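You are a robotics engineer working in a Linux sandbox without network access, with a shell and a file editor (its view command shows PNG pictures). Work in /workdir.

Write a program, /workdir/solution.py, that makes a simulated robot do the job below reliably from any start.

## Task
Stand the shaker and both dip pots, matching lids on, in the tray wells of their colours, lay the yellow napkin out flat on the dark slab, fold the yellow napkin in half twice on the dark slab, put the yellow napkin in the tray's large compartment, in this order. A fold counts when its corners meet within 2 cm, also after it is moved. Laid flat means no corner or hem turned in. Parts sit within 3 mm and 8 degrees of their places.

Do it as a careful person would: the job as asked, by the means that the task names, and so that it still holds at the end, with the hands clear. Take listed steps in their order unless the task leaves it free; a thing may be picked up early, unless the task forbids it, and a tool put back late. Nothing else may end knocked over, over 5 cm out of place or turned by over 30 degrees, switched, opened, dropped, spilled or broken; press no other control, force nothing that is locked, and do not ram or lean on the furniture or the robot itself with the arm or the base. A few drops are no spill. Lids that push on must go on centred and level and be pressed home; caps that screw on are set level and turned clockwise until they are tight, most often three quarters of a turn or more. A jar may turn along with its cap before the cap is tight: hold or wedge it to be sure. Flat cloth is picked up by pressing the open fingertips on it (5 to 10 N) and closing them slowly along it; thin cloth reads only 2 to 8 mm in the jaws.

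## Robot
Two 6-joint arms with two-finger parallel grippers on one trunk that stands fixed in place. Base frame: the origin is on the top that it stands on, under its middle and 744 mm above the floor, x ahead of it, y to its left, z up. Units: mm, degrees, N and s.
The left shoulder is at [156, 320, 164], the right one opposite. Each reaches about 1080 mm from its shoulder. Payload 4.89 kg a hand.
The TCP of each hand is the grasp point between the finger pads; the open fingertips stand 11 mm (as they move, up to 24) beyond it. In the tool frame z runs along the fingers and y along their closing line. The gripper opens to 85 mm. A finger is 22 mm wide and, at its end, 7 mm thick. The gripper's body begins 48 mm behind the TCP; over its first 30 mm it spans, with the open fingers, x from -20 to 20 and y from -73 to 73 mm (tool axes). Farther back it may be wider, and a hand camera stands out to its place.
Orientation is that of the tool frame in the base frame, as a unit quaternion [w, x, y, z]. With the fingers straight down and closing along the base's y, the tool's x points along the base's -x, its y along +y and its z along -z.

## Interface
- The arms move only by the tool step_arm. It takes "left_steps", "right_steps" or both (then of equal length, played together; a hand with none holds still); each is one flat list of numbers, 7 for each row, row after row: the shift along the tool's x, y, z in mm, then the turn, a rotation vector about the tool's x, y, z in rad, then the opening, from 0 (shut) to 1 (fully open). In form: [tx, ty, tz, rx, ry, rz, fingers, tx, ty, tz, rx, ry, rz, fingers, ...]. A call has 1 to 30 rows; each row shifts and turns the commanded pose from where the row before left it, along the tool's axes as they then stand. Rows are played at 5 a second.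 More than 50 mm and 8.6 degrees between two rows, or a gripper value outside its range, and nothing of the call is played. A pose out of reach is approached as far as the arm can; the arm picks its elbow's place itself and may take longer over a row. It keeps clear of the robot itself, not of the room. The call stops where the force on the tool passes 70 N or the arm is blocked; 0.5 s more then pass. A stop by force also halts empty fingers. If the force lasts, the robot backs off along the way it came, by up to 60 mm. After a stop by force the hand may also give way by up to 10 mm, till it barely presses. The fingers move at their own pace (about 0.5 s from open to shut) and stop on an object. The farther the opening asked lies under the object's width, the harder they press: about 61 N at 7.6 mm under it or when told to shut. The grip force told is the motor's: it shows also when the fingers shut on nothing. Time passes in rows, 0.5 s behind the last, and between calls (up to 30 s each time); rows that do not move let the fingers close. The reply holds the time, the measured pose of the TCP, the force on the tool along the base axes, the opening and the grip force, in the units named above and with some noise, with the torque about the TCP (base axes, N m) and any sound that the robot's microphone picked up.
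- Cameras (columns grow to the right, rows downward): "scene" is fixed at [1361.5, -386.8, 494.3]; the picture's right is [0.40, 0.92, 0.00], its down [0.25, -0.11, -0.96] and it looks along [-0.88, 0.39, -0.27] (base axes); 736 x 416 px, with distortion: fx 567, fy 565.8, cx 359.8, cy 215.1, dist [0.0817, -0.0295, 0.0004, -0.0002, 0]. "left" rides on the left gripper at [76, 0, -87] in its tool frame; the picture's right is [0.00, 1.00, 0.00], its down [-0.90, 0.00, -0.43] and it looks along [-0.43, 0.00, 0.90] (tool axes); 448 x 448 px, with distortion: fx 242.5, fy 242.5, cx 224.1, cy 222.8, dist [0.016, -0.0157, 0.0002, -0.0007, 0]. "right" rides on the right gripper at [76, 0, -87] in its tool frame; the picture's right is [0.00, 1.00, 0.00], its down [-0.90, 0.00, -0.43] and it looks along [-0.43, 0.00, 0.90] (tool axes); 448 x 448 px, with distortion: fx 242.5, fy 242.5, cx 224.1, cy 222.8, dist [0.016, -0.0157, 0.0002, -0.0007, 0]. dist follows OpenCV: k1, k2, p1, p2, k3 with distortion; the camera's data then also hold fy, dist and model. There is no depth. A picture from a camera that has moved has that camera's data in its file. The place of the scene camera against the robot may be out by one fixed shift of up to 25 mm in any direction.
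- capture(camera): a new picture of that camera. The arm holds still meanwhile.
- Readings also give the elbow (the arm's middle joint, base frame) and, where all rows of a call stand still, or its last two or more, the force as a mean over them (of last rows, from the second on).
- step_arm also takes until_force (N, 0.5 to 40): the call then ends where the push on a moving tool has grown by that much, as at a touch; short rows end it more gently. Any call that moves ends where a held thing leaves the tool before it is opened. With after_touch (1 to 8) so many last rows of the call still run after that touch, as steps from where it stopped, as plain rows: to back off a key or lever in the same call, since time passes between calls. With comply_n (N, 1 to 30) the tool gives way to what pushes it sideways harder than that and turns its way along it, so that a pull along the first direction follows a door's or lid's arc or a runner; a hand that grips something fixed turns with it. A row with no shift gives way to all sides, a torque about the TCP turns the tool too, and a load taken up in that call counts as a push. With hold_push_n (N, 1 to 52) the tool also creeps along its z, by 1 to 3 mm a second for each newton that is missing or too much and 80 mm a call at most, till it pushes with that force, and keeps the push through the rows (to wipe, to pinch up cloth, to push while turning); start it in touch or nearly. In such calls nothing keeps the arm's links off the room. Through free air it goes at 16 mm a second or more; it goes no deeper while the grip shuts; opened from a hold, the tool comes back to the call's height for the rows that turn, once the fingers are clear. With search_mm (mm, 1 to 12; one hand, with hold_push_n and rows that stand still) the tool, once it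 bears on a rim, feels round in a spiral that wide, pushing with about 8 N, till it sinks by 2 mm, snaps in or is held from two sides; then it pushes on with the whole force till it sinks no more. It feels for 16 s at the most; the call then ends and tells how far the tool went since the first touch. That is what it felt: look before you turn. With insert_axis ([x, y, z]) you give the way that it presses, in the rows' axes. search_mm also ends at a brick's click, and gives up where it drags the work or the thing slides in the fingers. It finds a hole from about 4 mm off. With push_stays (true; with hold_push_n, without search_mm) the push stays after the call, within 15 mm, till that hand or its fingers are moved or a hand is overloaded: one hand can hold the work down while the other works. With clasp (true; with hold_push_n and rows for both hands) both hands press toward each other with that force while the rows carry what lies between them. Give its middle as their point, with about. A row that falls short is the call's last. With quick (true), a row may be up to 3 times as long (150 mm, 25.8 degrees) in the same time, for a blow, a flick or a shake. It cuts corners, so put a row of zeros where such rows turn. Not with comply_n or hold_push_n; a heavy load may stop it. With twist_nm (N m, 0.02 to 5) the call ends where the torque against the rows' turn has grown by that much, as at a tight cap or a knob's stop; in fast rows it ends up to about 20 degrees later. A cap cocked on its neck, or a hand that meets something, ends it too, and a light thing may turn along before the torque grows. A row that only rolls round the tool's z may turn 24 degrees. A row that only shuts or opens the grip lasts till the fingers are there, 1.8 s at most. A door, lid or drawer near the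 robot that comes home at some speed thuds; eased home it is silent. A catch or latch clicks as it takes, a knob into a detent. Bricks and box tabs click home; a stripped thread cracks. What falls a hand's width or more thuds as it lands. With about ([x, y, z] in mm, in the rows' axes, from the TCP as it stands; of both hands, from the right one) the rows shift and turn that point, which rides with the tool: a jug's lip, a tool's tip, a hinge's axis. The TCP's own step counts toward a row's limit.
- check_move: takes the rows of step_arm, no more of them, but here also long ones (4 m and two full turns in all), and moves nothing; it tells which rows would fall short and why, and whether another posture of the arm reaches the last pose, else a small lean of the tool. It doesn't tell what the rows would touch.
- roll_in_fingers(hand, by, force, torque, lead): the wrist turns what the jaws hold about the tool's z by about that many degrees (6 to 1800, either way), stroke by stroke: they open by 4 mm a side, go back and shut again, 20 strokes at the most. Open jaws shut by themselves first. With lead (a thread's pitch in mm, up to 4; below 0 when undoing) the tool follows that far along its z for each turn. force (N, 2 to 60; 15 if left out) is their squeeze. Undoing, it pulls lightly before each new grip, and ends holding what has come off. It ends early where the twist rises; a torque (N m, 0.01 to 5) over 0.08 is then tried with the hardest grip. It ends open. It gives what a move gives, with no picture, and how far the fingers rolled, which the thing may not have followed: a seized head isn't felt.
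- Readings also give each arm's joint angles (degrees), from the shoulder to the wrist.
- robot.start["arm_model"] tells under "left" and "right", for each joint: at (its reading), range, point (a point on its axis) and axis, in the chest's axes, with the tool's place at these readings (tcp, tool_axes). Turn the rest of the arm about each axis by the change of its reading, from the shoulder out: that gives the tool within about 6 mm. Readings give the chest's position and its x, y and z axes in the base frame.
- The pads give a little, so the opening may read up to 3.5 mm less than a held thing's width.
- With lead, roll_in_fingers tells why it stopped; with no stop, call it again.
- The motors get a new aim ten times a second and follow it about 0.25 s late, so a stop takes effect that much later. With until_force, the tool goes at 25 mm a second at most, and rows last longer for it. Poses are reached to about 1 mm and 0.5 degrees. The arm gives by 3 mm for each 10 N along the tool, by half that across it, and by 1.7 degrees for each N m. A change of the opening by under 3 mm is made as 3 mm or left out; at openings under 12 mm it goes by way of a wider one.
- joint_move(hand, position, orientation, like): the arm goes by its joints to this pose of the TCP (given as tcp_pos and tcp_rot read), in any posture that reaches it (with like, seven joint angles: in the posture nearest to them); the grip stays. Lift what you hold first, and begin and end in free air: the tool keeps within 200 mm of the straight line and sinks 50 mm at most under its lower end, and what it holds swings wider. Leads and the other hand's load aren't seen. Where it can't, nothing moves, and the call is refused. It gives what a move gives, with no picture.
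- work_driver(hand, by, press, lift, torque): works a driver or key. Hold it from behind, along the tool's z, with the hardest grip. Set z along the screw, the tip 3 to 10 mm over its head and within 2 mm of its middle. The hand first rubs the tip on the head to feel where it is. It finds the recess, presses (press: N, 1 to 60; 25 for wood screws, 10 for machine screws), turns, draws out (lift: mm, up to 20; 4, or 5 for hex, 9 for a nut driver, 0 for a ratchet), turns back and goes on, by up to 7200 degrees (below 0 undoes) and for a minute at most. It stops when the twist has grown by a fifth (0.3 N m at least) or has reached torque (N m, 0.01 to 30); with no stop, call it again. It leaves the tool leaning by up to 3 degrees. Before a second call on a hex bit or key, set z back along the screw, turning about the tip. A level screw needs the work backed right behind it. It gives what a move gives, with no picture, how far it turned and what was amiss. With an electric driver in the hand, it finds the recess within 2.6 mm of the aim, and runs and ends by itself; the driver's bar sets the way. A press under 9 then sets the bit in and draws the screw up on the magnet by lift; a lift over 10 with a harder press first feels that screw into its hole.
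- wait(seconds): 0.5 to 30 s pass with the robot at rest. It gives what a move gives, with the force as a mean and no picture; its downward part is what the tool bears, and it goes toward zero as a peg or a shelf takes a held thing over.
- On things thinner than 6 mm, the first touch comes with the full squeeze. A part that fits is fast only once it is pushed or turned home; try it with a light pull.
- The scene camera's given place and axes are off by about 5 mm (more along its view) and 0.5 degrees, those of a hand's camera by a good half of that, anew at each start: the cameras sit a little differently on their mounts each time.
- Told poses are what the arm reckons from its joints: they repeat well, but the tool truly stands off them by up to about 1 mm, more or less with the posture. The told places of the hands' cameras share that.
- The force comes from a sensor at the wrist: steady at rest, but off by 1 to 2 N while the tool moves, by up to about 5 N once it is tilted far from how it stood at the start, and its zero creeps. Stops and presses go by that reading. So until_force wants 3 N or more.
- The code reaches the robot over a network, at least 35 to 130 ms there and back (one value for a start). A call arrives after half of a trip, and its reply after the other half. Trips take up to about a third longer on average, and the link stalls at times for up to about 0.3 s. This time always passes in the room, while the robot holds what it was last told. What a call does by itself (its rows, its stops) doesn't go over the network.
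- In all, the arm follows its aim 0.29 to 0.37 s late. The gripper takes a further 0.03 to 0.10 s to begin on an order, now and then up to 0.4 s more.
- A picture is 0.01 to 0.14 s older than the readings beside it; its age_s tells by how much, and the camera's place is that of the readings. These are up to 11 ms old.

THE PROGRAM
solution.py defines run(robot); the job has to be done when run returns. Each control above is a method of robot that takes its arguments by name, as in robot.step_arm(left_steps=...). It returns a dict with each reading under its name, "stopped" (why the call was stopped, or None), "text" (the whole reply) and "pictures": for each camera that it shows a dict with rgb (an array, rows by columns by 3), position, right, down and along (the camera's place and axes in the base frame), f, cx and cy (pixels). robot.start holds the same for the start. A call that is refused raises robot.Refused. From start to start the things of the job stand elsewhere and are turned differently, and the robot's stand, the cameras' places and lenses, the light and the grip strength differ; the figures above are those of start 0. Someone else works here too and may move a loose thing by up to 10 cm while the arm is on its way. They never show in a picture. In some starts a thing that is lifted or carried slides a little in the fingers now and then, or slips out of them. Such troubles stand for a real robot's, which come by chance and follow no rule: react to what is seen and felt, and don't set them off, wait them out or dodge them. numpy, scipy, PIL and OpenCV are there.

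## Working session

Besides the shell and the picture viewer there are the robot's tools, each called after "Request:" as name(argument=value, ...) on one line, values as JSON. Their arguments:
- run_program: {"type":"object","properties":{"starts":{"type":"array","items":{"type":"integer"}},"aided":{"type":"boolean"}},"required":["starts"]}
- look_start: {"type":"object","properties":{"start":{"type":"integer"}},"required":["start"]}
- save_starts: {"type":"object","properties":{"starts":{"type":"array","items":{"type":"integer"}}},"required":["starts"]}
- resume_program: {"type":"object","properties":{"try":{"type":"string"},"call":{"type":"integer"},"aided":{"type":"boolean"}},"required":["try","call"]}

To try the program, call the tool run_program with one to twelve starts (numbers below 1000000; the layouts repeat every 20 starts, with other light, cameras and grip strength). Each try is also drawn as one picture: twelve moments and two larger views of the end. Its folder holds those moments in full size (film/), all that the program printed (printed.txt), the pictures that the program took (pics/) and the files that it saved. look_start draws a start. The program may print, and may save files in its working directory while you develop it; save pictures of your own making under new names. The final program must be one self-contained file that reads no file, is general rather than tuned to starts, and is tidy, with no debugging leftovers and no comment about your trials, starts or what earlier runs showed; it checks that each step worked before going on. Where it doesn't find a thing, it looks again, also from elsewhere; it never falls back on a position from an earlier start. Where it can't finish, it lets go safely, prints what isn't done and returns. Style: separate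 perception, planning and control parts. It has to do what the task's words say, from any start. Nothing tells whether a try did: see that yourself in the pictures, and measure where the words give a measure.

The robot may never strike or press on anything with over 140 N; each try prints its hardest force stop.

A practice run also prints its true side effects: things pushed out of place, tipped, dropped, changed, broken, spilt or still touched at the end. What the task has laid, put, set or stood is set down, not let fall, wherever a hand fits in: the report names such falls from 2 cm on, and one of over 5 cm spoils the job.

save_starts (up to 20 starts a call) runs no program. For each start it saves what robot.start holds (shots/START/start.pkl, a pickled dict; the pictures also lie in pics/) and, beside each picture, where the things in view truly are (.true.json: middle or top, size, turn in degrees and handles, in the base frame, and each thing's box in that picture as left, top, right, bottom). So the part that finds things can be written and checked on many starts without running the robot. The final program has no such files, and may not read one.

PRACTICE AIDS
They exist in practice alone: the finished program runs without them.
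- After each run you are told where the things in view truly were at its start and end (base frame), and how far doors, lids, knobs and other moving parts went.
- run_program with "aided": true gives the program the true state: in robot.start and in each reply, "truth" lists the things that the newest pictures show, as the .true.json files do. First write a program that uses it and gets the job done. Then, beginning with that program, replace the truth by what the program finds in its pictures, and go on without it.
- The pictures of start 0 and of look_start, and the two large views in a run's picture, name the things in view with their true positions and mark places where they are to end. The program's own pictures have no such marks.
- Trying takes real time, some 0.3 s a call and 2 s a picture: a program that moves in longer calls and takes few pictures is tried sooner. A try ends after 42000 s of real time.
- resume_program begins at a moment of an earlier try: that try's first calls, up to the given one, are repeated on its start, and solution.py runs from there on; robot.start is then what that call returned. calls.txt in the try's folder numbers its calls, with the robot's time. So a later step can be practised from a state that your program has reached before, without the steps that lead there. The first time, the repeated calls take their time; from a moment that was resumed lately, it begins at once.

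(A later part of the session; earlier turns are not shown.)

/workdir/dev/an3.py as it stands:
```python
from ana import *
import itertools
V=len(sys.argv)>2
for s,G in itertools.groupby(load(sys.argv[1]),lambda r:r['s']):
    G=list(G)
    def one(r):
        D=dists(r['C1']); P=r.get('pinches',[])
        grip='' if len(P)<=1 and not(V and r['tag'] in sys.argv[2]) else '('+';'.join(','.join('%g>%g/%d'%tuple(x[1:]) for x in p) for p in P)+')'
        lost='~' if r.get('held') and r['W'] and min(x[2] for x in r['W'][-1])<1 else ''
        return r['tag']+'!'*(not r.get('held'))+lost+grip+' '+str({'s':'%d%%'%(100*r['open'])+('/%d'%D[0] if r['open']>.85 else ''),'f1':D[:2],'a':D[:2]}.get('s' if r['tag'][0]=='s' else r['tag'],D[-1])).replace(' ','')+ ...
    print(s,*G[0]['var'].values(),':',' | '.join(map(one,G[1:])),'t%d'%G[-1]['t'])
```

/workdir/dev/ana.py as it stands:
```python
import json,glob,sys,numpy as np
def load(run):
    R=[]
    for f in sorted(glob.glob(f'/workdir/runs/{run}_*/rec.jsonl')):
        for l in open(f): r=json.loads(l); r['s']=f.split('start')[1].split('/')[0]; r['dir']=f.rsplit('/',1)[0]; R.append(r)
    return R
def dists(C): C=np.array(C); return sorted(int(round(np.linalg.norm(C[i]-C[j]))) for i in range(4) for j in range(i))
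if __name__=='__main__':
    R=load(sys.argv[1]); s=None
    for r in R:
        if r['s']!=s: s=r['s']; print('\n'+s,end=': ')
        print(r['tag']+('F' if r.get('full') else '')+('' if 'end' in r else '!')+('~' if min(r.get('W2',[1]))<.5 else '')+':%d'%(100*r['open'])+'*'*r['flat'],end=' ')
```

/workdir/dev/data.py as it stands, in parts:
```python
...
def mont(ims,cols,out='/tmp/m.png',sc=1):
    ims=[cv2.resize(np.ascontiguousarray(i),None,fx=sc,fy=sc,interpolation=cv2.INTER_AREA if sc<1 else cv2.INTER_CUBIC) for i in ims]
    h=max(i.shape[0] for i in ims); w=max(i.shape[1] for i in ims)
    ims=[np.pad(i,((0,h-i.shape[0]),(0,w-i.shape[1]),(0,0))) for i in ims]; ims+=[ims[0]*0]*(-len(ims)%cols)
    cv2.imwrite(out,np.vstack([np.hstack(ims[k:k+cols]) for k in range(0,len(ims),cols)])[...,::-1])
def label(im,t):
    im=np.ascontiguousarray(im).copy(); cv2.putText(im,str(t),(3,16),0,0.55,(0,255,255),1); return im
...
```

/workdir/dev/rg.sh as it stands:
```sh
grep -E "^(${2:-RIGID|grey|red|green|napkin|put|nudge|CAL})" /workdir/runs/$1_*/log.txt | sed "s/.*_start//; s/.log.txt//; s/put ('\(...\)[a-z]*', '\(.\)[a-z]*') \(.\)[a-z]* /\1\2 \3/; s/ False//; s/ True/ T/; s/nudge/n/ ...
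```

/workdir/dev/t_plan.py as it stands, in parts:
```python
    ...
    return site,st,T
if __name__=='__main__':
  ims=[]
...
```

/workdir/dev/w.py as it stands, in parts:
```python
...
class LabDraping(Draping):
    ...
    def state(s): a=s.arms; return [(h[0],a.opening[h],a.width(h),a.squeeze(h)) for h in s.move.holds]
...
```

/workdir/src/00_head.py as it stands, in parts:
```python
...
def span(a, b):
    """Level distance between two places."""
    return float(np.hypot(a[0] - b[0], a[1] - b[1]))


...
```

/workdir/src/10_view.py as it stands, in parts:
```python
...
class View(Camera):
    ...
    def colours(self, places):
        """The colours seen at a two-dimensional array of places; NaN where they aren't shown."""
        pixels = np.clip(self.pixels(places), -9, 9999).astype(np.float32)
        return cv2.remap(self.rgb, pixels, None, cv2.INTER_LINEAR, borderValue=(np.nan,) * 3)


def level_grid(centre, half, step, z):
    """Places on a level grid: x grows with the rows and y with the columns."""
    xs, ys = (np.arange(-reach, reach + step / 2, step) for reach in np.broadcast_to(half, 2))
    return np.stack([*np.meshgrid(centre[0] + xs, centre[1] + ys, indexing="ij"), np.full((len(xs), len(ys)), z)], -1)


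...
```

Request:
run_program(starts=[2400,2421,2442,2463,2486,2507,2528,2549,2574,2595,2616,2637], aided=true)

```text
start 2400: the program ran to its end; ended at 1253 s after 563 calls; force stops 0; side effects: none; picture: runs/039_start2400/film.png
truly, at the start (base frame, mm): bamboo tasting tray middle [371.0, 497.0, 5.0], turned -59.0 degrees; salsa pot middle [-82.0, -144.0, 16.0], turned 50.0 degrees; salsa pot lid middle [80.0, -99.0, 8.0], turned -134.0 degrees; guacamole pot middle [105.0, -299.0, 16.0], turned -128.0 degrees; guacamole pot lid middle [194.0, -242.0, 8.0], turned -53.0 degrees; pepper shaker middle [-87.0, 60.0, 24.0], turned -142.0 degrees; yellow napkin middle [242.0, 128.0, 1.0], its own corners [[304.0, 209.0, -3.0], [441.0, 174.0, -4.0], [328.0, 133.0, -2.0], [105.0, 13.0, -3.0]], 43% lying open; dark slab top [222.0, 125.0, -4.0], turned -122.0 degrees; tray's large compartment top [335.0, 476.0, 1.0], turned -59.0 degrees
truly, at the end (base frame, mm): bamboo tasting tray middle [371.0, 497.0, 5.0], turned -59.0 degrees; salsa pot middle [430.0, 618.0, 21.0], turned 79.0 degrees; salsa pot lid middle [466.0, 553.0, 15.0], turned -139.0 degrees; guacamole pot middle [453.0, 225.0, 16.0], turned 130.0 degrees; guacamole pot lid middle [194.0, -242.0, 8.0], turned -53.0 degrees; pepper shaker middle [198.0, -37.0, 17.0], turned -150.0 degrees; yellow napkin middle [296.0, 222.0, 0.0], its own corners [[189.0, 209.0, -1.0], [186.0, 196.0, -4.0], [193.0, 196.0, 2.0], [192.0, 189.0, 2.0]], 26% lying open; dark slab top [222.0, 125.0, -4.0], turned -122.0 degrees; tray's large compartment top [335.0, 476.0, 1.0], turned -59.0 degrees

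start 2421: the program ran to its end; ended at 1045 s after 536 calls; force stops 0; side effects: none; picture: runs/039_start2421/film.png
truly, at the start (base frame, mm): bamboo tasting tray middle [312.0, 471.0, 7.0], turned -170.0 degrees; salsa pot middle [359.0, -258.0, 18.0], turned -30.0 degrees; salsa pot lid middle [431.0, -149.0, 10.0], turned -138.0 degrees; guacamole pot middle [449.0, -337.0, 18.0], turned 132.0 degrees; guacamole pot lid middle [229.0, -128.0, 10.0], turned 9.0 degrees; pepper shaker middle [187.0, -247.0, 27.0], turned 53.0 degrees; yellow napkin middle [213.0, 129.0, 2.0], its own corners [[220.0, 231.0, -2.0], [353.0, 276.0, -3.0], [281.0, 181.0, 0.0], [160.0, -44.0, -3.0]], 43% lying open; dark slab top [284.0, 98.0, -3.0], turned -92.0 degrees; tray's large compartment top [304.0, 514.0, 3.0], turned -170.0 degrees
truly, at the end (base frame, mm): bamboo tasting tray middle [311.0, 471.0, 7.0], turned -170.0 degrees; salsa pot middle [406.0, 371.0, 24.0], turned -66.0 degrees; salsa pot lid middle [406.0, 370.0, 51.0], turned -71.0 degrees; guacamole pot middle [301.0, 309.0, 37.0], turned 17.0 degrees; guacamole pot lid middle [229.0, -128.0, 10.0], turned 9.0 degrees; pepper shaker middle [323.0, 366.0, 29.0], turned -139.0 degrees; yellow napkin middle [293.0, 2.0, 1.0], its own corners [[220.0, 80.0, -3.0], [216.0, 79.0, 1.0], [217.0, 76.0, 2.0], [227.0, 84.0, 0.0]], 25% lying open; dark slab top [284.0, 98.0, -3.0], turned -92.0 degrees; tray's large compartment top [304.0, 515.0, 3.0], turned -170.0 degrees

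start 2442: the program ran to its end; ended at 883 s after 470 calls; force stops 0; side effects: none; picture: runs/039_start2442/film.png
truly, at the start (base frame, mm): bamboo tasting tray middle [295.0, 448.0, 7.0], turned 180.0 degrees; salsa pot middle [378.0, -238.0, 18.0], turned -100.0 degrees; salsa pot lid middle [160.0, -249.0, 11.0], turned -72.0 degrees; guacamole pot middle [115.0, -133.0, 18.0], turned -111.0 degrees; guacamole pot lid middle [216.0, -370.0, 11.0], turned 45.0 degrees; pepper shaker middle [18.0, -190.0, 26.0], turned 72.0 degrees; yellow napkin middle [248.0, 85.0, 4.0], its own corners [[270.0, 184.0, -1.0], [409.0, 209.0, -1.0], [324.0, 126.0, 1.0], [172.0, -79.0, -1.0]], 43% lying open; dark slab top [269.0, 64.0, -2.0], turned -101.0 degrees; tray's large compartment top [296.0, 490.0, 4.0], turned 180.0 degrees
truly, at the end (base frame, mm): bamboo tasting tray middle [295.0, 448.0, 7.0], turned 180.0 degrees; salsa pot middle [367.0, 336.0, 23.0], turned -132.0 degrees; salsa pot lid middle [160.0, -249.0, 11.0], turned -72.0 degrees; guacamole pot middle [221.0, 338.0, 23.0], turned -140.0 degrees; guacamole pot lid middle [264.0, 314.0, 24.0], turned -158.0 degrees; pepper shaker middle [296.0, 338.0, 32.0], turned -67.0 degrees; yellow napkin middle [306.0, 151.0, 4.0], its own corners [[218.0, 94.0, 3.0], [212.0, 90.0, -1.0], [224.0, 85.0, 6.0], [218.0, 89.0, 6.0]], 26% lying open; dark slab top [269.0, 64.0, -2.0], turned -101.0 degrees; tray's large compartment top [296.0, 490.0, 4.0], turned 180.0 degrees

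start 2463: the program ran to its end; ended at 1020 s after 518 calls; force stops 0; side effects: none; picture: runs/039_start2463/film.png
truly, at the start (base frame, mm): bamboo tasting tray middle [333.0, 426.0, 7.0], turned 80.0 degrees; salsa pot middle [157.0, -191.0, 18.0], turned -175.0 degrees; salsa pot lid middle [303.0, -176.0, 10.0], turned 78.0 degrees; guacamole pot middle [440.0, -232.0, 18.0], turned -1.0 degrees; guacamole pot lid middle [411.0, -432.0, 10.0], turned 34.0 degrees; pepper shaker middle [313.0, -323.0, 28.0], turned 124.0 degrees; yellow napkin middle [249.0, 75.0, 1.0], its own corners [[246.0, 177.0, -3.0], [375.0, 234.0, -4.0], [313.0, 133.0, -1.0], [217.0, -102.0, -3.0]], 44% lying open; dark slab top [300.0, 54.0, -4.0], turned -93.0 degrees; tray's large compartment top [380.0, 419.0, 2.0], turned 80.0 degrees
truly, at the end (base frame, mm): bamboo tasting tray middle [325.0, 420.0, 7.0], turned 82.0 degrees; salsa pot middle [140.0, 287.0, 18.0], turned 118.0 degrees; salsa pot lid middle [303.0, -176.0, 10.0], turned 78.0 degrees; guacamole pot middle [212.0, 519.0, 25.0], turned -93.0 degrees; guacamole pot lid middle [211.0, 518.0, 54.0], turned -45.0 degrees; pepper shaker middle [189.0, 455.0, 30.0], turned 15.0 degrees; yellow napkin middle [314.0, 120.0, 1.0], its own corners [[233.0, 43.0, 1.0], [235.0, 47.0, -1.0], [236.0, 50.0, -4.0], [234.0, 43.0, 1.0]], 25% lying open; dark slab top [300.0, 54.0, -4.0], turned -93.0 degrees; tray's large compartment top [372.0, 414.0, 2.0], turned 82.0 degrees; fork middle [-52.0, -1053.0, 166.0], turned 175.0 degrees; wooden rolling pin middle [-9.0, -770.0, 176.0], turned -85.0 degrees

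start 2486: the program ran to its end; ended at 1152 s after 575 calls; force stops 0; side effects: none; picture: runs/039_start2486/film.png
truly, at the start (base frame, mm): bamboo tasting tray middle [334.0, 441.0, -1.0], turned 90.0 degrees; salsa pot middle [436.0, -158.0, 10.0], turned 157.0 degrees; salsa pot lid middle [182.0, -325.0, 3.0], turned -112.0 degrees; guacamole pot middle [258.0, -238.0, 10.0], turned -60.0 degrees; guacamole pot lid middle [206.0, -137.0, 3.0], turned 31.0 degrees; pepper shaker middle [453.0, -391.0, 18.0], turned 62.0 degrees; yellow napkin middle [376.0, 109.0, -4.0], its own corners [[390.0, 211.0, -9.0], [526.0, 248.0, -9.0], [449.0, 157.0, -7.0], [314.0, -60.0, -8.0]], 43% lying open; dark slab top [340.0, 89.0, -10.0], turned -96.0 degrees; tray's large compartment top [375.0, 441.0, -4.0], turned 90.0 degrees
truly, at the end (base frame, mm): bamboo tasting tray middle [334.0, 446.0, -1.0], turned 91.0 degrees; salsa pot middle [226.0, 372.0, 15.0], turned 34.0 degrees; salsa pot lid middle [225.0, 373.0, 41.0], turned 96.0 degrees; guacamole pot middle [224.0, 515.0, 15.0], turned -165.0 degrees; guacamole pot lid middle [224.0, 515.0, 41.0], turned -106.0 degrees; pepper shaker middle [387.0, 314.0, 11.0], turned -101.0 degrees; yellow napkin middle [338.0, -12.0, -6.0], its own corners [[262.0, 66.0, -9.0], [266.0, 70.0, -9.0], [268.0, 68.0, -7.0], [275.0, 75.0, -8.0]], 26% lying open; dark slab top [340.0, 89.0, -10.0], turned -96.0 degrees; tray's large compartment top [376.0, 446.0, -4.0], turned 91.0 degrees

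start 2507: the program ran to its end; ended at 1098 s after 539 calls; force stops 0; side effects: tt shaker broken; picture: runs/039_start2507/film.png
truly, at the start (base frame, mm): bamboo tasting tray middle [310.0, 314.0, 2.0], turned 177.0 degrees; salsa pot middle [309.0, -326.0, 13.0], turned 110.0 degrees; salsa pot lid middle [560.0, -299.0, 5.0], turned -119.0 degrees; guacamole pot middle [473.0, -299.0, 13.0], turned 88.0 degrees; guacamole pot lid middle [182.0, -310.0, 5.0], turned -81.0 degrees; pepper shaker middle [450.0, -438.0, 21.0], turned -66.0 degrees; yellow napkin middle [313.0, -41.0, -2.0], its own corners [[306.0, 61.0, -7.0], [433.0, 124.0, -7.0], [375.0, 20.0, -5.0], [283.0, -219.0, -6.0]], 44% lying open; dark slab top [324.0, -70.0, -8.0], turned -88.0 degrees; tray's large compartment top [313.0, 358.0, -2.0], turned 177.0 degrees
truly, at the end (base frame, mm): bamboo tasting tray middle [367.0, 346.0, 2.0], turned 177.0 degrees; salsa pot middle [436.0, 228.0, 18.0], turned -134.0 degrees; salsa pot lid middle [434.0, 227.0, 49.0], turned -131.0 degrees; guacamole pot middle [286.0, 236.0, 18.0], turned 1.0 degrees; guacamole pot lid middle [182.0, -310.0, 5.0], turned -81.0 degrees; pepper shaker middle [7205.0, -6501.0, -60773.0], turned -76.0 degrees; yellow napkin middle [328.0, 36.0, -5.0], its own corners [[251.0, -42.0, -7.0], [254.0, -45.0, -7.0], [258.0, -38.0, -2.0], [258.0, -46.0, -5.0]], 25% lying open; dark slab top [324.0, -70.0, -8.0], turned -88.0 degrees; tray's large compartment top [369.0, 389.0, -2.0], turned 177.0 degrees; spice tin leaflet middle [-201.0, -90.0, 122.0], turned -88.0 degrees

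start 2528: the program ran to its end; ended at 1205 s after 602 calls; force stops 0; side effects: none; picture: runs/039_start2528/film.png
truly, at the start (base frame, mm): bamboo tasting tray middle [325.0, 463.0, 6.0], turned 74.0 degrees; salsa pot middle [343.0, -161.0, 17.0], turned 150.0 degrees; salsa pot lid middle [449.0, -137.0, 9.0], turned -31.0 degrees; guacamole pot middle [418.0, -297.0, 17.0], turned -87.0 degrees; guacamole pot lid middle [231.0, -295.0, 9.0], turned 124.0 degrees; pepper shaker middle [242.0, -121.0, 26.0], turned -90.0 degrees; yellow napkin middle [215.0, 146.0, 1.0], its own corners [[201.0, 247.0, -3.0], [324.0, 317.0, -4.0], [272.0, 211.0, -2.0], [199.0, -32.0, -3.0]], 43% lying open; dark slab top [298.0, 112.0, -4.0], turned -92.0 degrees; tray's large compartment top [368.0, 451.0, 2.0], turned 74.0 degrees
truly, at the end (base frame, mm): bamboo tasting tray middle [325.0, 463.0, 6.0], turned 74.0 degrees; salsa pot middle [200.0, 351.0, 26.0], turned 66.0 degrees; salsa pot lid middle [449.0, -137.0, 9.0], turned -31.0 degrees; guacamole pot middle [233.0, 569.0, 23.0], turned -7.0 degrees; guacamole pot lid middle [288.0, 455.0, 15.0], turned -46.0 degrees; pepper shaker middle [441.0, 462.0, 24.0], turned 54.0 degrees; yellow napkin middle [393.0, 83.0, -5.0], its own corners [[542.0, -69.0, -35.0], [560.0, 239.0, -6.0], [235.0, 246.0, -4.0], [238.0, -82.0, -1.0]], 96% lying open; dark slab top [298.0, 112.0, -4.0], turned -92.0 degrees; tray's large compartment top [368.0, 451.0, 2.0], turned 74.0 degrees

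start 2549: the program ran to its end; ended at 962 s after 518 calls; force stops 0; side effects: none; picture: runs/039_start2549/film.png
truly, at the start (base frame, mm): bamboo tasting tray middle [323.0, 432.0, 1.0], turned -102.0 degrees; salsa pot middle [409.0, -265.0, 12.0], turned -143.0 degrees; salsa pot lid middle [322.0, -407.0, 4.0], turned 134.0 degrees; guacamole pot middle [431.0, -389.0, 12.0], turned 157.0 degrees; guacamole pot lid middle [156.0, -314.0, 4.0], turned 41.0 degrees; pepper shaker middle [313.0, -288.0, 21.0], turned 127.0 degrees; yellow napkin middle [323.0, 13.0, -4.0], its own corners [[328.0, 116.0, -9.0], [461.0, 163.0, -9.0], [391.0, 68.0, -7.0], [277.0, -161.0, -8.0]], 43% lying open; dark slab top [313.0, 25.0, -10.0], turned -96.0 degrees; tray's large compartment top [278.0, 441.0, -3.0], turned -102.0 degrees
truly, at the end (base frame, mm): bamboo tasting tray middle [290.0, 524.0, 1.0], turned -80.0 degrees; salsa pot middle [416.0, 590.0, 26.0], turned 174.0 degrees; salsa pot lid middle [322.0, -407.0, 4.0], turned 134.0 degrees; guacamole pot middle [431.0, -389.0, 12.0], turned 157.0 degrees; guacamole pot lid middle [156.0, -314.0, 4.0], turned 41.0 degrees; pepper shaker middle [385.0, 536.0, 26.0], turned -92.0 degrees; yellow napkin middle [318.0, -85.0, -3.0], its own corners [[252.0, -2.0, -3.0], [246.0, -3.0, -7.0], [246.0, -6.0, -6.0], [239.0, -11.0, -5.0]], 25% lying open; dark slab top [313.0, 25.0, -10.0], turned -96.0 degrees; tray's large compartment top [245.0, 516.0, -3.0], turned -80.0 degrees

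start 2574: the program ran to its end; ended at 844 s after 428 calls; force stops 0; side effects: none; picture: runs/039_start2574/film.png
truly, at the start (base frame, mm): bamboo tasting tray middle [341.0, 461.0, 9.0], turned -35.0 degrees; salsa pot middle [297.0, -421.0, 19.0], turned -149.0 degrees; salsa pot lid middle [479.0, -225.0, 12.0], turned 147.0 degrees; guacamole pot middle [411.0, -441.0, 19.0], turned 160.0 degrees; guacamole pot lid middle [418.0, -335.0, 12.0], turned -110.0 degrees; pepper shaker middle [95.0, -279.0, 27.0], turned -41.0 degrees; yellow napkin middle [295.0, 32.0, 5.0], its own corners [[286.0, 133.0, 1.0], [412.0, 199.0, 0.0], [356.0, 94.0, 2.0], [270.0, -146.0, 1.0]], 44% lying open; dark slab top [331.0, 31.0, -1.0], turned -96.0 degrees; tray's large compartment top [316.0, 428.0, 5.0], turned -35.0 degrees
truly, at the end (base frame, mm): bamboo tasting tray middle [341.0, 461.0, 9.0], turned -35.0 degrees; salsa pot middle [345.0, 593.0, 25.0], turned 55.0 degrees; salsa pot lid middle [479.0, -225.0, 12.0], turned 147.0 degrees; guacamole pot middle [337.0, -348.0, 19.0], turned 147.0 degrees; guacamole pot lid middle [418.0, -335.0, 12.0], turned -110.0 degrees; pepper shaker middle [479.0, 396.0, 27.0], turned -176.0 degrees; yellow napkin middle [337.0, -41.0, 3.0], its own corners [[262.0, 41.0, 0.0], [264.0, 43.0, 4.0], [270.0, 38.0, 4.0], [279.0, 49.0, 5.0]], 25% lying open; dark slab top [331.0, 31.0, -1.0], turned -96.0 degrees; tray's large compartment top [316.0, 428.0, 5.0], turned -35.0 degrees

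start 2595: the program ran to its end; ended at 857 s after 430 calls; force stops 0; side effects: none; picture: runs/039_start2595/film.png
truly, at the start (base frame, mm): bamboo tasting tray middle [295.0, 412.0, 1.0], turned -156.0 degrees; salsa pot middle [394.0, -447.0, 12.0], turned 70.0 degrees; salsa pot lid middle [495.0, -461.0, 4.0], turned 96.0 degrees; guacamole pot middle [476.0, -316.0, 12.0], turned -3.0 degrees; guacamole pot lid middle [375.0, -297.0, 4.0], turned 92.0 degrees; pepper shaker middle [245.0, -348.0, 21.0], turned 85.0 degrees; yellow napkin middle [327.0, -14.0, -4.0], its own corners [[315.0, 87.0, -9.0], [439.0, 156.0, -9.0], [386.0, 49.0, -7.0], [308.0, -193.0, -8.0]], 44% lying open; dark slab top [302.0, -7.0, -10.0], turned -84.0 degrees; tray's large compartment top [277.0, 454.0, -4.0], turned -156.0 degrees
truly, at the end (base frame, mm): bamboo tasting tray middle [296.0, 412.0, 1.0], turned -156.0 degrees; salsa pot middle [310.0, -302.0, 12.0], turned 34.0 degrees; salsa pot lid middle [495.0, -461.0, 4.0], turned 96.0 degrees; guacamole pot middle [273.0, 269.0, 18.0], turned 167.0 degrees; guacamole pot lid middle [375.0, -297.0, 4.0], turned 92.0 degrees; pepper shaker middle [347.0, 303.0, 27.0], turned -19.0 degrees; yellow napkin middle [299.0, 116.0, -7.0], its own corners [[229.0, 31.0, -6.0], [221.0, 32.0, -9.0], [240.0, 32.0, -8.0], [236.0, 30.0, -9.0]], 26% lying open; dark slab top [302.0, -7.0, -10.0], turned -84.0 degrees; tray's large compartment top [277.0, 454.0, -4.0], turned -156.0 degrees

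start 2616: the program ran to its end; ended at 1289 s after 644 calls; force stops 0; side effects: none; picture: runs/039_start2616/film.png
truly, at the start (base frame, mm): bamboo tasting tray middle [216.0, 193.0, 7.0], turned -89.0 degrees; salsa pot middle [224.0, -494.0, 19.0], turned 10.0 degrees; salsa pot lid middle [-4.0, -259.0, 11.0], turned 55.0 degrees; guacamole pot middle [274.0, -637.0, 19.0], turned -171.0 degrees; guacamole pot lid middle [379.0, -445.0, 11.0], turned -37.0 degrees; pepper shaker middle [208.0, -389.0, 28.0], turned -48.0 degrees; yellow napkin middle [255.0, -134.0, 2.0], its own corners [[266.0, -33.0, -2.0], [401.0, 8.0, -3.0], [326.0, -85.0, -1.0], [198.0, -305.0, -2.0]], 43% lying open; dark slab top [261.0, -138.0, -3.0], turned -93.0 degrees; tray's large compartment top [169.0, 193.0, 3.0], turned -89.0 degrees; wooden rolling pin middle [-54.0, -961.0, 177.0], turned -85.0 degrees
truly, at the end (base frame, mm): bamboo tasting tray middle [216.0, 194.0, 7.0], turned -89.0 degrees; salsa pot middle [337.0, 277.0, 25.0], turned -80.0 degrees; salsa pot lid middle [337.0, 277.0, 54.0], turned -50.0 degrees; guacamole pot middle [393.0, 37.0, 19.0], turned 157.0 degrees; guacamole pot lid middle [436.0, -409.0, 11.0], turned -37.0 degrees; pepper shaker middle [322.0, 169.0, 45.0], turned -108.0 degrees; yellow napkin middle [283.0, -37.0, 1.0], its own corners [[202.0, -109.0, 3.0], [200.0, -109.0, 3.0], [198.0, -104.0, -3.0], [202.0, -106.0, 4.0]], 26% lying open; dark slab top [261.0, -138.0, -3.0], turned -93.0 degrees; tray's large compartment top [169.0, 193.0, 3.0], turned -89.0 degrees

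start 2637: the program ran to its end; ended at 1055 s after 523 calls; force stops 0; side effects: none; picture: runs/039_start2637/film.png
truly, at the start (base frame, mm): bamboo tasting tray middle [309.0, 522.0, 10.0], turned -163.0 degrees; salsa pot middle [453.0, -132.0, 22.0], turned 13.0 degrees; salsa pot lid middle [322.0, -253.0, 14.0], turned -34.0 degrees; guacamole pot middle [422.0, -266.0, 22.0], turned 103.0 degrees; guacamole pot lid middle [316.0, -126.0, 14.0], turned -119.0 degrees; pepper shaker middle [215.0, -125.0, 32.0], turned 0.0 degrees; yellow napkin middle [300.0, 144.0, 5.0], its own corners [[304.0, 246.0, 1.0], [436.0, 295.0, 0.0], [368.0, 197.0, 2.0], [252.0, -30.0, 1.0]], 43% lying open; dark slab top [324.0, 117.0, 0.0], turned -93.0 degrees; tray's large compartment top [295.0, 567.0, 6.0], turned -163.0 degrees
truly, at the end (base frame, mm): bamboo tasting tray middle [309.0, 522.0, 10.0], turned -163.0 degrees; salsa pot middle [425.0, 427.0, 29.0], turned -7.0 degrees; salsa pot lid middle [322.0, -253.0, 14.0], turned -34.0 degrees; guacamole pot middle [307.0, 363.0, 41.0], turned -17.0 degrees; guacamole pot lid middle [316.0, -126.0, 14.0], turned -119.0 degrees; pepper shaker middle [437.0, 258.0, 24.0], turned -175.0 degrees; yellow napkin middle [340.0, 174.0, 3.0], its own corners [[257.0, 99.0, 0.0], [260.0, 102.0, 6.0], [258.0, 105.0, 2.0], [258.0, 103.0, 1.0]], 25% lying open; dark slab top [324.0, 117.0, 0.0], turned -93.0 degrees; tray's large compartment top [295.0, 568.0, 6.0], turned -163.0 degrees
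```

```bash
cd /workdir; bash dev/rg.sh 039 "DROP|grey|red|green|napkin|put" 1100 | sed 's/the commanded pose is now the measured one//g; s/ [a-z]* [a-z]*  let fall |//g; s/a move stopped in row//g; s/DROP \(...\)[a-z]* \(.\)[a-z]* cap/D \1\2/g'; cd dev; python3 an3.py 039 | cut -c1-220
```

```text
2400: D gres 77 tilt 98 z -7 at [376. 372.] found 648.8 | grey shaker  the fingers didn't get round it | D gres 93 tilt 98 z -7 at [376. 371.] found 650.1 | D gres 109 tilt 98 z -7 at [376. 372.] found 649.7 | D redp 109 tilt 0 z 6 at [-71.  63.] found 0.3 | redp l0 0.2 1.2 | D grep 127 tilt 0 z 1 at [ 24. 275.] found 534.6 | D gres 127 tilt 98 z -7 at [377. 370.] found 648.7 | green pot  the green pot isn't where it should be | D grep 140 tilt 0 z 1 at [ 24. 275.] found 0.8 | D gres 140 tilt 98 z -7 at [377. 370.] found 16.7 | D grep 155 tilt 0 z 1 at [ 24. 276.] found 1.2 | D gres 155 tilt 98 z -7 at [377. 371.] found None | D redl 155 tilt 2 z 7 at [-155.    0.] found None | red lid  it isn't to be seen |
2421: D gres 75 tilt 87 z 2 at [-151.    8.] found 20.4 | grey shaker  the grey well isn't where it should be | D gres 90 tilt 87 z 2 at [-151.    8.] found 20.0 | D gres 105 tilt 87 z 2 at [-151.    7.] found None | D redp 105 tilt 0 z 0 at [-265.  -47.] found 2.2 | redp l0 0.7 1.5 | D grep 123 tilt 0 z 19 at [-201.   37.] found 0.7 | D gres 123 tilt 87 z 2 at [-149.    6.] found None | green pot  the fingers didn't get round it | D grep 137 tilt 0 z 19 at [-200.   37.] found 2.0 | D gres 137 tilt 87 z 2 at [-147.    5.] found None | D grep 151 tilt 0 z 19 at [-200.   37.] found 1.5 | D redl 151 tilt 0 z -1 at [-346.  -55.] found 0.9 | D gres 151 tilt 87 z 2 at [-148.    5.] found None | redl l0 -1.2 0.8 T |
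2442: D gres 73 tilt 0 z 0 at [-405. -134.] found 0.6 | gres r0 0.3 1.0 | D redp 89 tilt 0 z 5 at [-153.  -73.] found 0.3 | red pot  the red well isn't where it should be | D redp 101 tilt 0 z 5 at [-153.  -73.] found 0.3 | D grep 114 tilt 0 z 0 at [-116. -168.] found 0.3 | D redp 114 tilt 0 z 5 at [-153.  -73.] found 0.2 | grep l30 -0.4 0.3 | D grel 129 tilt 122 z 13 at [-177.   30.] found None | D redp 129 tilt 0 z 5 at [-154.  -73.] found 0.2 | green lid  it isn't to be seen |
2463: D gres 76 tilt 87 z 3 at [-181.   22.] found None | grey shaker  it isn't to be seen | D gres 90 tilt 87 z 3 at [-181.   22.] found 25.5 | D redp 105 tilt 0 z 1 at [-168. -159.] found 1.6 | D gres 105 tilt 87 z 3 at [-181.   22.] found 28.4 | red pot  the fingers didn't get round it | D redp 119 tilt 0 z 1 at [-215. -157.] found 1.8 | D gres 119 tilt 87 z 3 at [-189.   18.] found 28.9 | D redp 134 tilt 0 z 1 at [-215. -157.] found 1.7 | D gres 134 tilt 87 z 3 at [-189.   18.] found 28.8 | D grep 134 tilt 0 z 8 at [-88. -78.] found 1.3 | grep l30 0.4 1.1 | D redp 151 tilt 0 z 1 at [-215. -157.] found 1.4 | D gres 151 tilt 87 z 3 at [-188.   16.] found 27.5 | D grel 151 tilt 0 z 8 at [-87.  34.] found 4.1 | grel l30 -1.7 0.4 T |
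2486: grey shaker   11 (right hand)  the held thing left the tool;  | D gres 75 tilt 98 z -8 at [  12. -158.] found 228.5 | grey shaker  the grey shaker isn't where it should be | D gres 91 tilt 98 z -8 at [  13. -158.] found 228.2 | D gres 107 tilt 98 z -8 at [  12. -159.] found 228.5 | D redp 107 tilt 0 z 5 at [-152.  -71.] found 1.0 | redp l45 0.2 1.2 | D gres 125 tilt 98 z -8 at [   8. -145.] found 216.1 | D grep 125 tilt 0 z 0 at [ -80. -195.] found 0.9 | grep l30 -0.3 1.0 | D gres 142 tilt 98 z -7 at [   8. -145.] found 215.8 | D redl 142 tilt 0 z 0 at [-198. -716.] found 0.3 | redl r30 1.4 2.4 T | green lid   26 (right hand)  the held thing left the tool;  | D grel 157 tilt 3 z 1 at [  -2. -366.] found 0.4 | D gres 157 tilt 98 z -7 at [  14. -131.] found 207.1 | grel
2507: D gres 76 tilt 148 z -60794 at [-6442. -7286.] found 9620.2 | grey shaker  the fingers didn't get round it | D gres 91 tilt 148 z -60794 at [-6474. -7231.] found 9600.5 | D redp 107 tilt 0 z 1 at [-250.  -89.] found 1.1 | D gres 107 tilt 148 z -60794 at [-6495. -7214.] found 9600.9 | redp l0 -0.1 0.3 | D grep 127 tilt 0 z 6 at [-157.   75.] found 0.5 | D gres 127 tilt 148 z -60794 at [-6526. -7185.] found 9601.0 | green pot  the green well isn't where it should be | D grep 143 tilt 0 z 6 at [-158.   75.] found 556.5 | D gres 143 tilt 148 z -60794 at [-6523. -7187.] found 9601.1 | D redl 158 tilt 11 z 44 at [-158.  -74.] found 0.6 | D grep 158 tilt 0 z 6 at [-157.   75.] found 0.1 | D gres 158 tilt 148 z -60794 at [-6510. -7198.] found 9601.5 | red lid  the red pot isn't where it should be |
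2528: D gres 86 tilt 98 z -2 at [64. 31.] found 231.4 | grey shaker  the fingers didn't get round it | D gres 101 tilt 98 z -2 at [65. 31.] found 231.7 | D redp 116 tilt 35 z 9 at [-137. -141.] found 5.5 | D gres 116 tilt 98 z -2 at [65. 31.] found 232.0 | red pot  the red pot isn't where it should be | D redp 131 tilt 35 z 9 at [-137. -141.] found 4.8 | D gres 131 tilt 98 z -2 at [65. 31.] found 231.6 | D grep 146 tilt 0 z 0 at [  11. -602.] found 0.7 | D redp 146 tilt 35 z 9 at [-137. -141.] found 5.4 | D gres 146 tilt 98 z -2 at [65. 32.] found 231.6 | grep l15 0.3 0.7 | green lid  the fingers didn't get round it | D redp 164 tilt 35 z 9 at [-137. -141.] found 5.1 | D gres 164 tilt 98 z -2 at [65. 31.] found 231.4 |
2549: D gres 80 tilt 107 z 1 at [-167.   14.] found None | grey shaker  it isn't to be seen | D gres 92 tilt 107 z 1 at [-167.   14.] found None | D gres 108 tilt 107 z 0 at [-168.    0.] found None | D redp 108 tilt 0 z -2 at [-245.   58.] found 2.1 | redp l45 9.4 2.5 | green pot  the green well isn't where it should be | D gres 128 tilt 82 z 9 at [-99.  -9.] found None | green pot  it isn't to be seen | D gres 140 tilt 82 z 3 at [-142.    4.] found None | red lid  the red pot isn't where it should be | red lid  the tray isn't to be seen |
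2574: grey shaker   3 (right hand)  the held thing left the tool;  | D gres 86 tilt 0 z -1 at [-71. 150.] found 2.5 | red pot  the tray isn't to be seen | D redp 107 tilt 0 z 6 at [-153.  -74.] found 1.6 | D gres 107 tilt 0 z 0 at [-70. 149.] found 2.2 | green pot   1 (right hand)  the held thing left the tool;  | D grep 121 tilt 0 z 0 at [660. 585.] found 0.6 | D redp 121 tilt 0 z 6 at [-153.  -74.] found 1.6 | D gres 121 tilt 0 z 0 at [-70. 150.] found 2.5 | green pot   10 (right hand)  the held thing left the tool;  |
2595: D gres 76 tilt 0 z 6 at [-170.    0.] found 2.1 | gres l0 0.5 1.0 | D redp 91 tilt 0 z 0 at [-707.  278.] found 0.5 | red pot   2 (left hand)  the held thing left the tool;  | D redp 103 tilt 0 z 0 at [-706.  278.] found 0.9 | D redp 116 tilt 0 z 0 at [-705.  284.] found 1.0 | D grep 116 tilt 0 z 6 at [-170.   80.] found 0.7 | green pot  the green well isn't where it should be |
2616: grey shaker  the fingers didn't get round it | D gres 88 tilt 7 z 18 at [-142.   33.] found 44.8 | D redp 103 tilt 0 z 7 at [-62.  58.] found 0.7 | D gres 103 tilt 7 z 18 at [-142.   32.] found 44.7 | redp r0 0.9 0.6 | D grep 120 tilt 1 z 1 at [-224.  159.] found 481.2 | D gres 120 tilt 7 z 18 at [-142.   33.] found 44.4 | green pot  the fingers didn't get round it | D grep 135 tilt 1 z 1 at [-223.  159.] found 0.0 | D gres 135 tilt 7 z 18 at [-142.   32.] found 44.5 | D grep 147 tilt 1 z 1 at [-223.  159.] found 446.0 | D gres 147 tilt 7 z 18 at [-141.   32.] found 44.9 | D redl 147 tilt 4 z 2 at [-126.  157.] found 1.3 | redl r0 -2.0 0.4 T |
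2637: D gres 80 tilt 98 z -8 at [-340.  -43.] found 45.0 | grey shaker  the grey shaker isn't where it should be | D gres 96 tilt 98 z -8 at [-340.  -43.] found 171.3 | D gres 113 tilt 98 z -8 at [-340.  -43.] found 171.4 | D redp 113 tilt 0 z 7 at [-173.  -84.] found 1.4 | red pot  the red well isn't where it should be | D gres 129 tilt 98 z -8 at [-340.  -43.] found 171.5 | D redp 129 tilt 0 z 7 at [-174.  -84.] found 1.4 | D gres 150 tilt 98 z -3 at [-303.   -2.] found 165.8 | D redp 150 tilt 0 z 10 at [-147.  -69.] found 0.9 | D grep 150 tilt 9 z 22 at [-150.   65.] found 2.7 | green pot  the green well isn't where it should be |

2400 50 : s 66%=0 | sl 66%=0 | sh 96%/317=1 | sm 97%/318=1 | f1 [13,17]=2 | a [10,12]=2 | f2 20=3 t526
2421 72 : s 63%=0 | sl 64%=0 | sh 97%/315=1 | sm 96%/314=1 | f1 [10,10]=2 | a [10,10]=2 | f2 13=3 t486
2442 50 : s 68%=0 | sl 67%=0 | sh 95%/310=1 | sm 94%/308=1 | f1 [9,10]=2 | a [6,10]=2 | f2 15=3 t464
2463 72 : s 66%=0 | sl 69%=0 | sh 96%/316=1 | sm 97%/317=1 | f1 [3,11]=2 | a [4,11]=2 | f2 9=3 t460
2486 50 : s 68%=0 | sl 68%=0 | sh 97%/315=1 | sm 97%/320=1 | f1 [4,9]=2 | a [7,9]=2 | f2 15=3 t463
2507 72 : s 69%=0 | sl 68%=0 | sh 98%/317=1 | sm 97%/317=1 | f1 [3,4]=2 | a [3,12]=2 | f2 9=3 t449
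2528 50 : sl 43%=0 | s 66%=0 | sl 65%=0 | sh 95%/292=0 | sl 95%/306=0 | sh 99%/318=0 | sl 95%/303=0 | sh 99%/319=0 | sl 95%/301=0 | sh 98%/308=0 | sl 96%/306=0 t626
2549 72 : s 64%=0 | sl 64%=0 | sh 94%/312=0 | sl 95%/310=0 | sh 94%/313=1 | sm 94%/316=1 | f1 [4,8]=2 | a [2,10]=2 | f2 16=3 t534
2574 50 : s 68%=0 | sl 68%=0 | sh 97%/311=1 | sm 95%/314=1 | f1 [10,12]=2 | a [11,11]=2 | f2 19=3 t436
2595 72 : s 68%=0 | sl 66%=0 | sh 97%/314=1 | sm 97%/319=1 | f1 [5,8]=2 | a [4,11]=2 | f2 19=3 t458
2616 50 : s 66%=0 | sl 67%=0 | sh 96%/316=1 | sm 97%/315=1 | f1 [5,11]=2 | a [6,12]=2 | f2 9=3 t532
2637 72 : s 67%=0 | sl 66%=0 | sh 95%/289=0 | sl 96%/318=0 | sh 97%/310=1 | sm 97%/316=1 | f1 [6,11]=2 | a [5,13]=2 | f2 7=3 t554
```

```bash
cd /workdir
cat > dev/lying.py <<'E'
import sys; sys.path.insert(0,'dev'); from data import *
G=src(); globals().update(G)
NM={'gres':'pepper shaker','redp':'salsa pot','grep':'guacamole pot','redl':'salsa pot lid','grel':'guacamole pot lid'}
CASES=[(2400,77,'gres'),(2421,75,'gres'),(2463,90,'gres'),(2486,91,'gres'),(2528,86,'gres'),(2549,80,'gres'),(2637,80,'gres'),(2616,88,'gres'),(2528,116,'redp'),(2442,129,'grel'),(2400,155,'redl'),(2421,123,'grep')]
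if __name__=='__main__':
  ims=[]
  for s,n,k in CASES:
    sl,C,view=state('runs/039_start%d'%s,G); C=[c for c in C if n-15<c['n']<=n]; t=[c['truth'][NM[k]] for c in C if NM[k] in c['truth']][-1]; p=np.array(t['centre']); o=[]
    for c in C:
        if NM[k] in c['truth'] and span(c['truth'][NM[k]]['centre'],p)<3:
            v=view(c); im=v.colours(level_grid(p,55,.7,p[2])); o.append((np.isnan(im[40:-40,40:-40]).mean()*2000+np.linalg.norm(v.origin-p),label(np.nan_to_num(im).clip(0,255).astype(np.uint8),'%d %d'%(s,c['n']))))
    o=[x[1] for x in sorted(o,key=lambda x:x[0])]; ims+=(o+o)[:2]
  mont(ims,8)
E
python3 dev/lying.py
```

```text
(no output)
```

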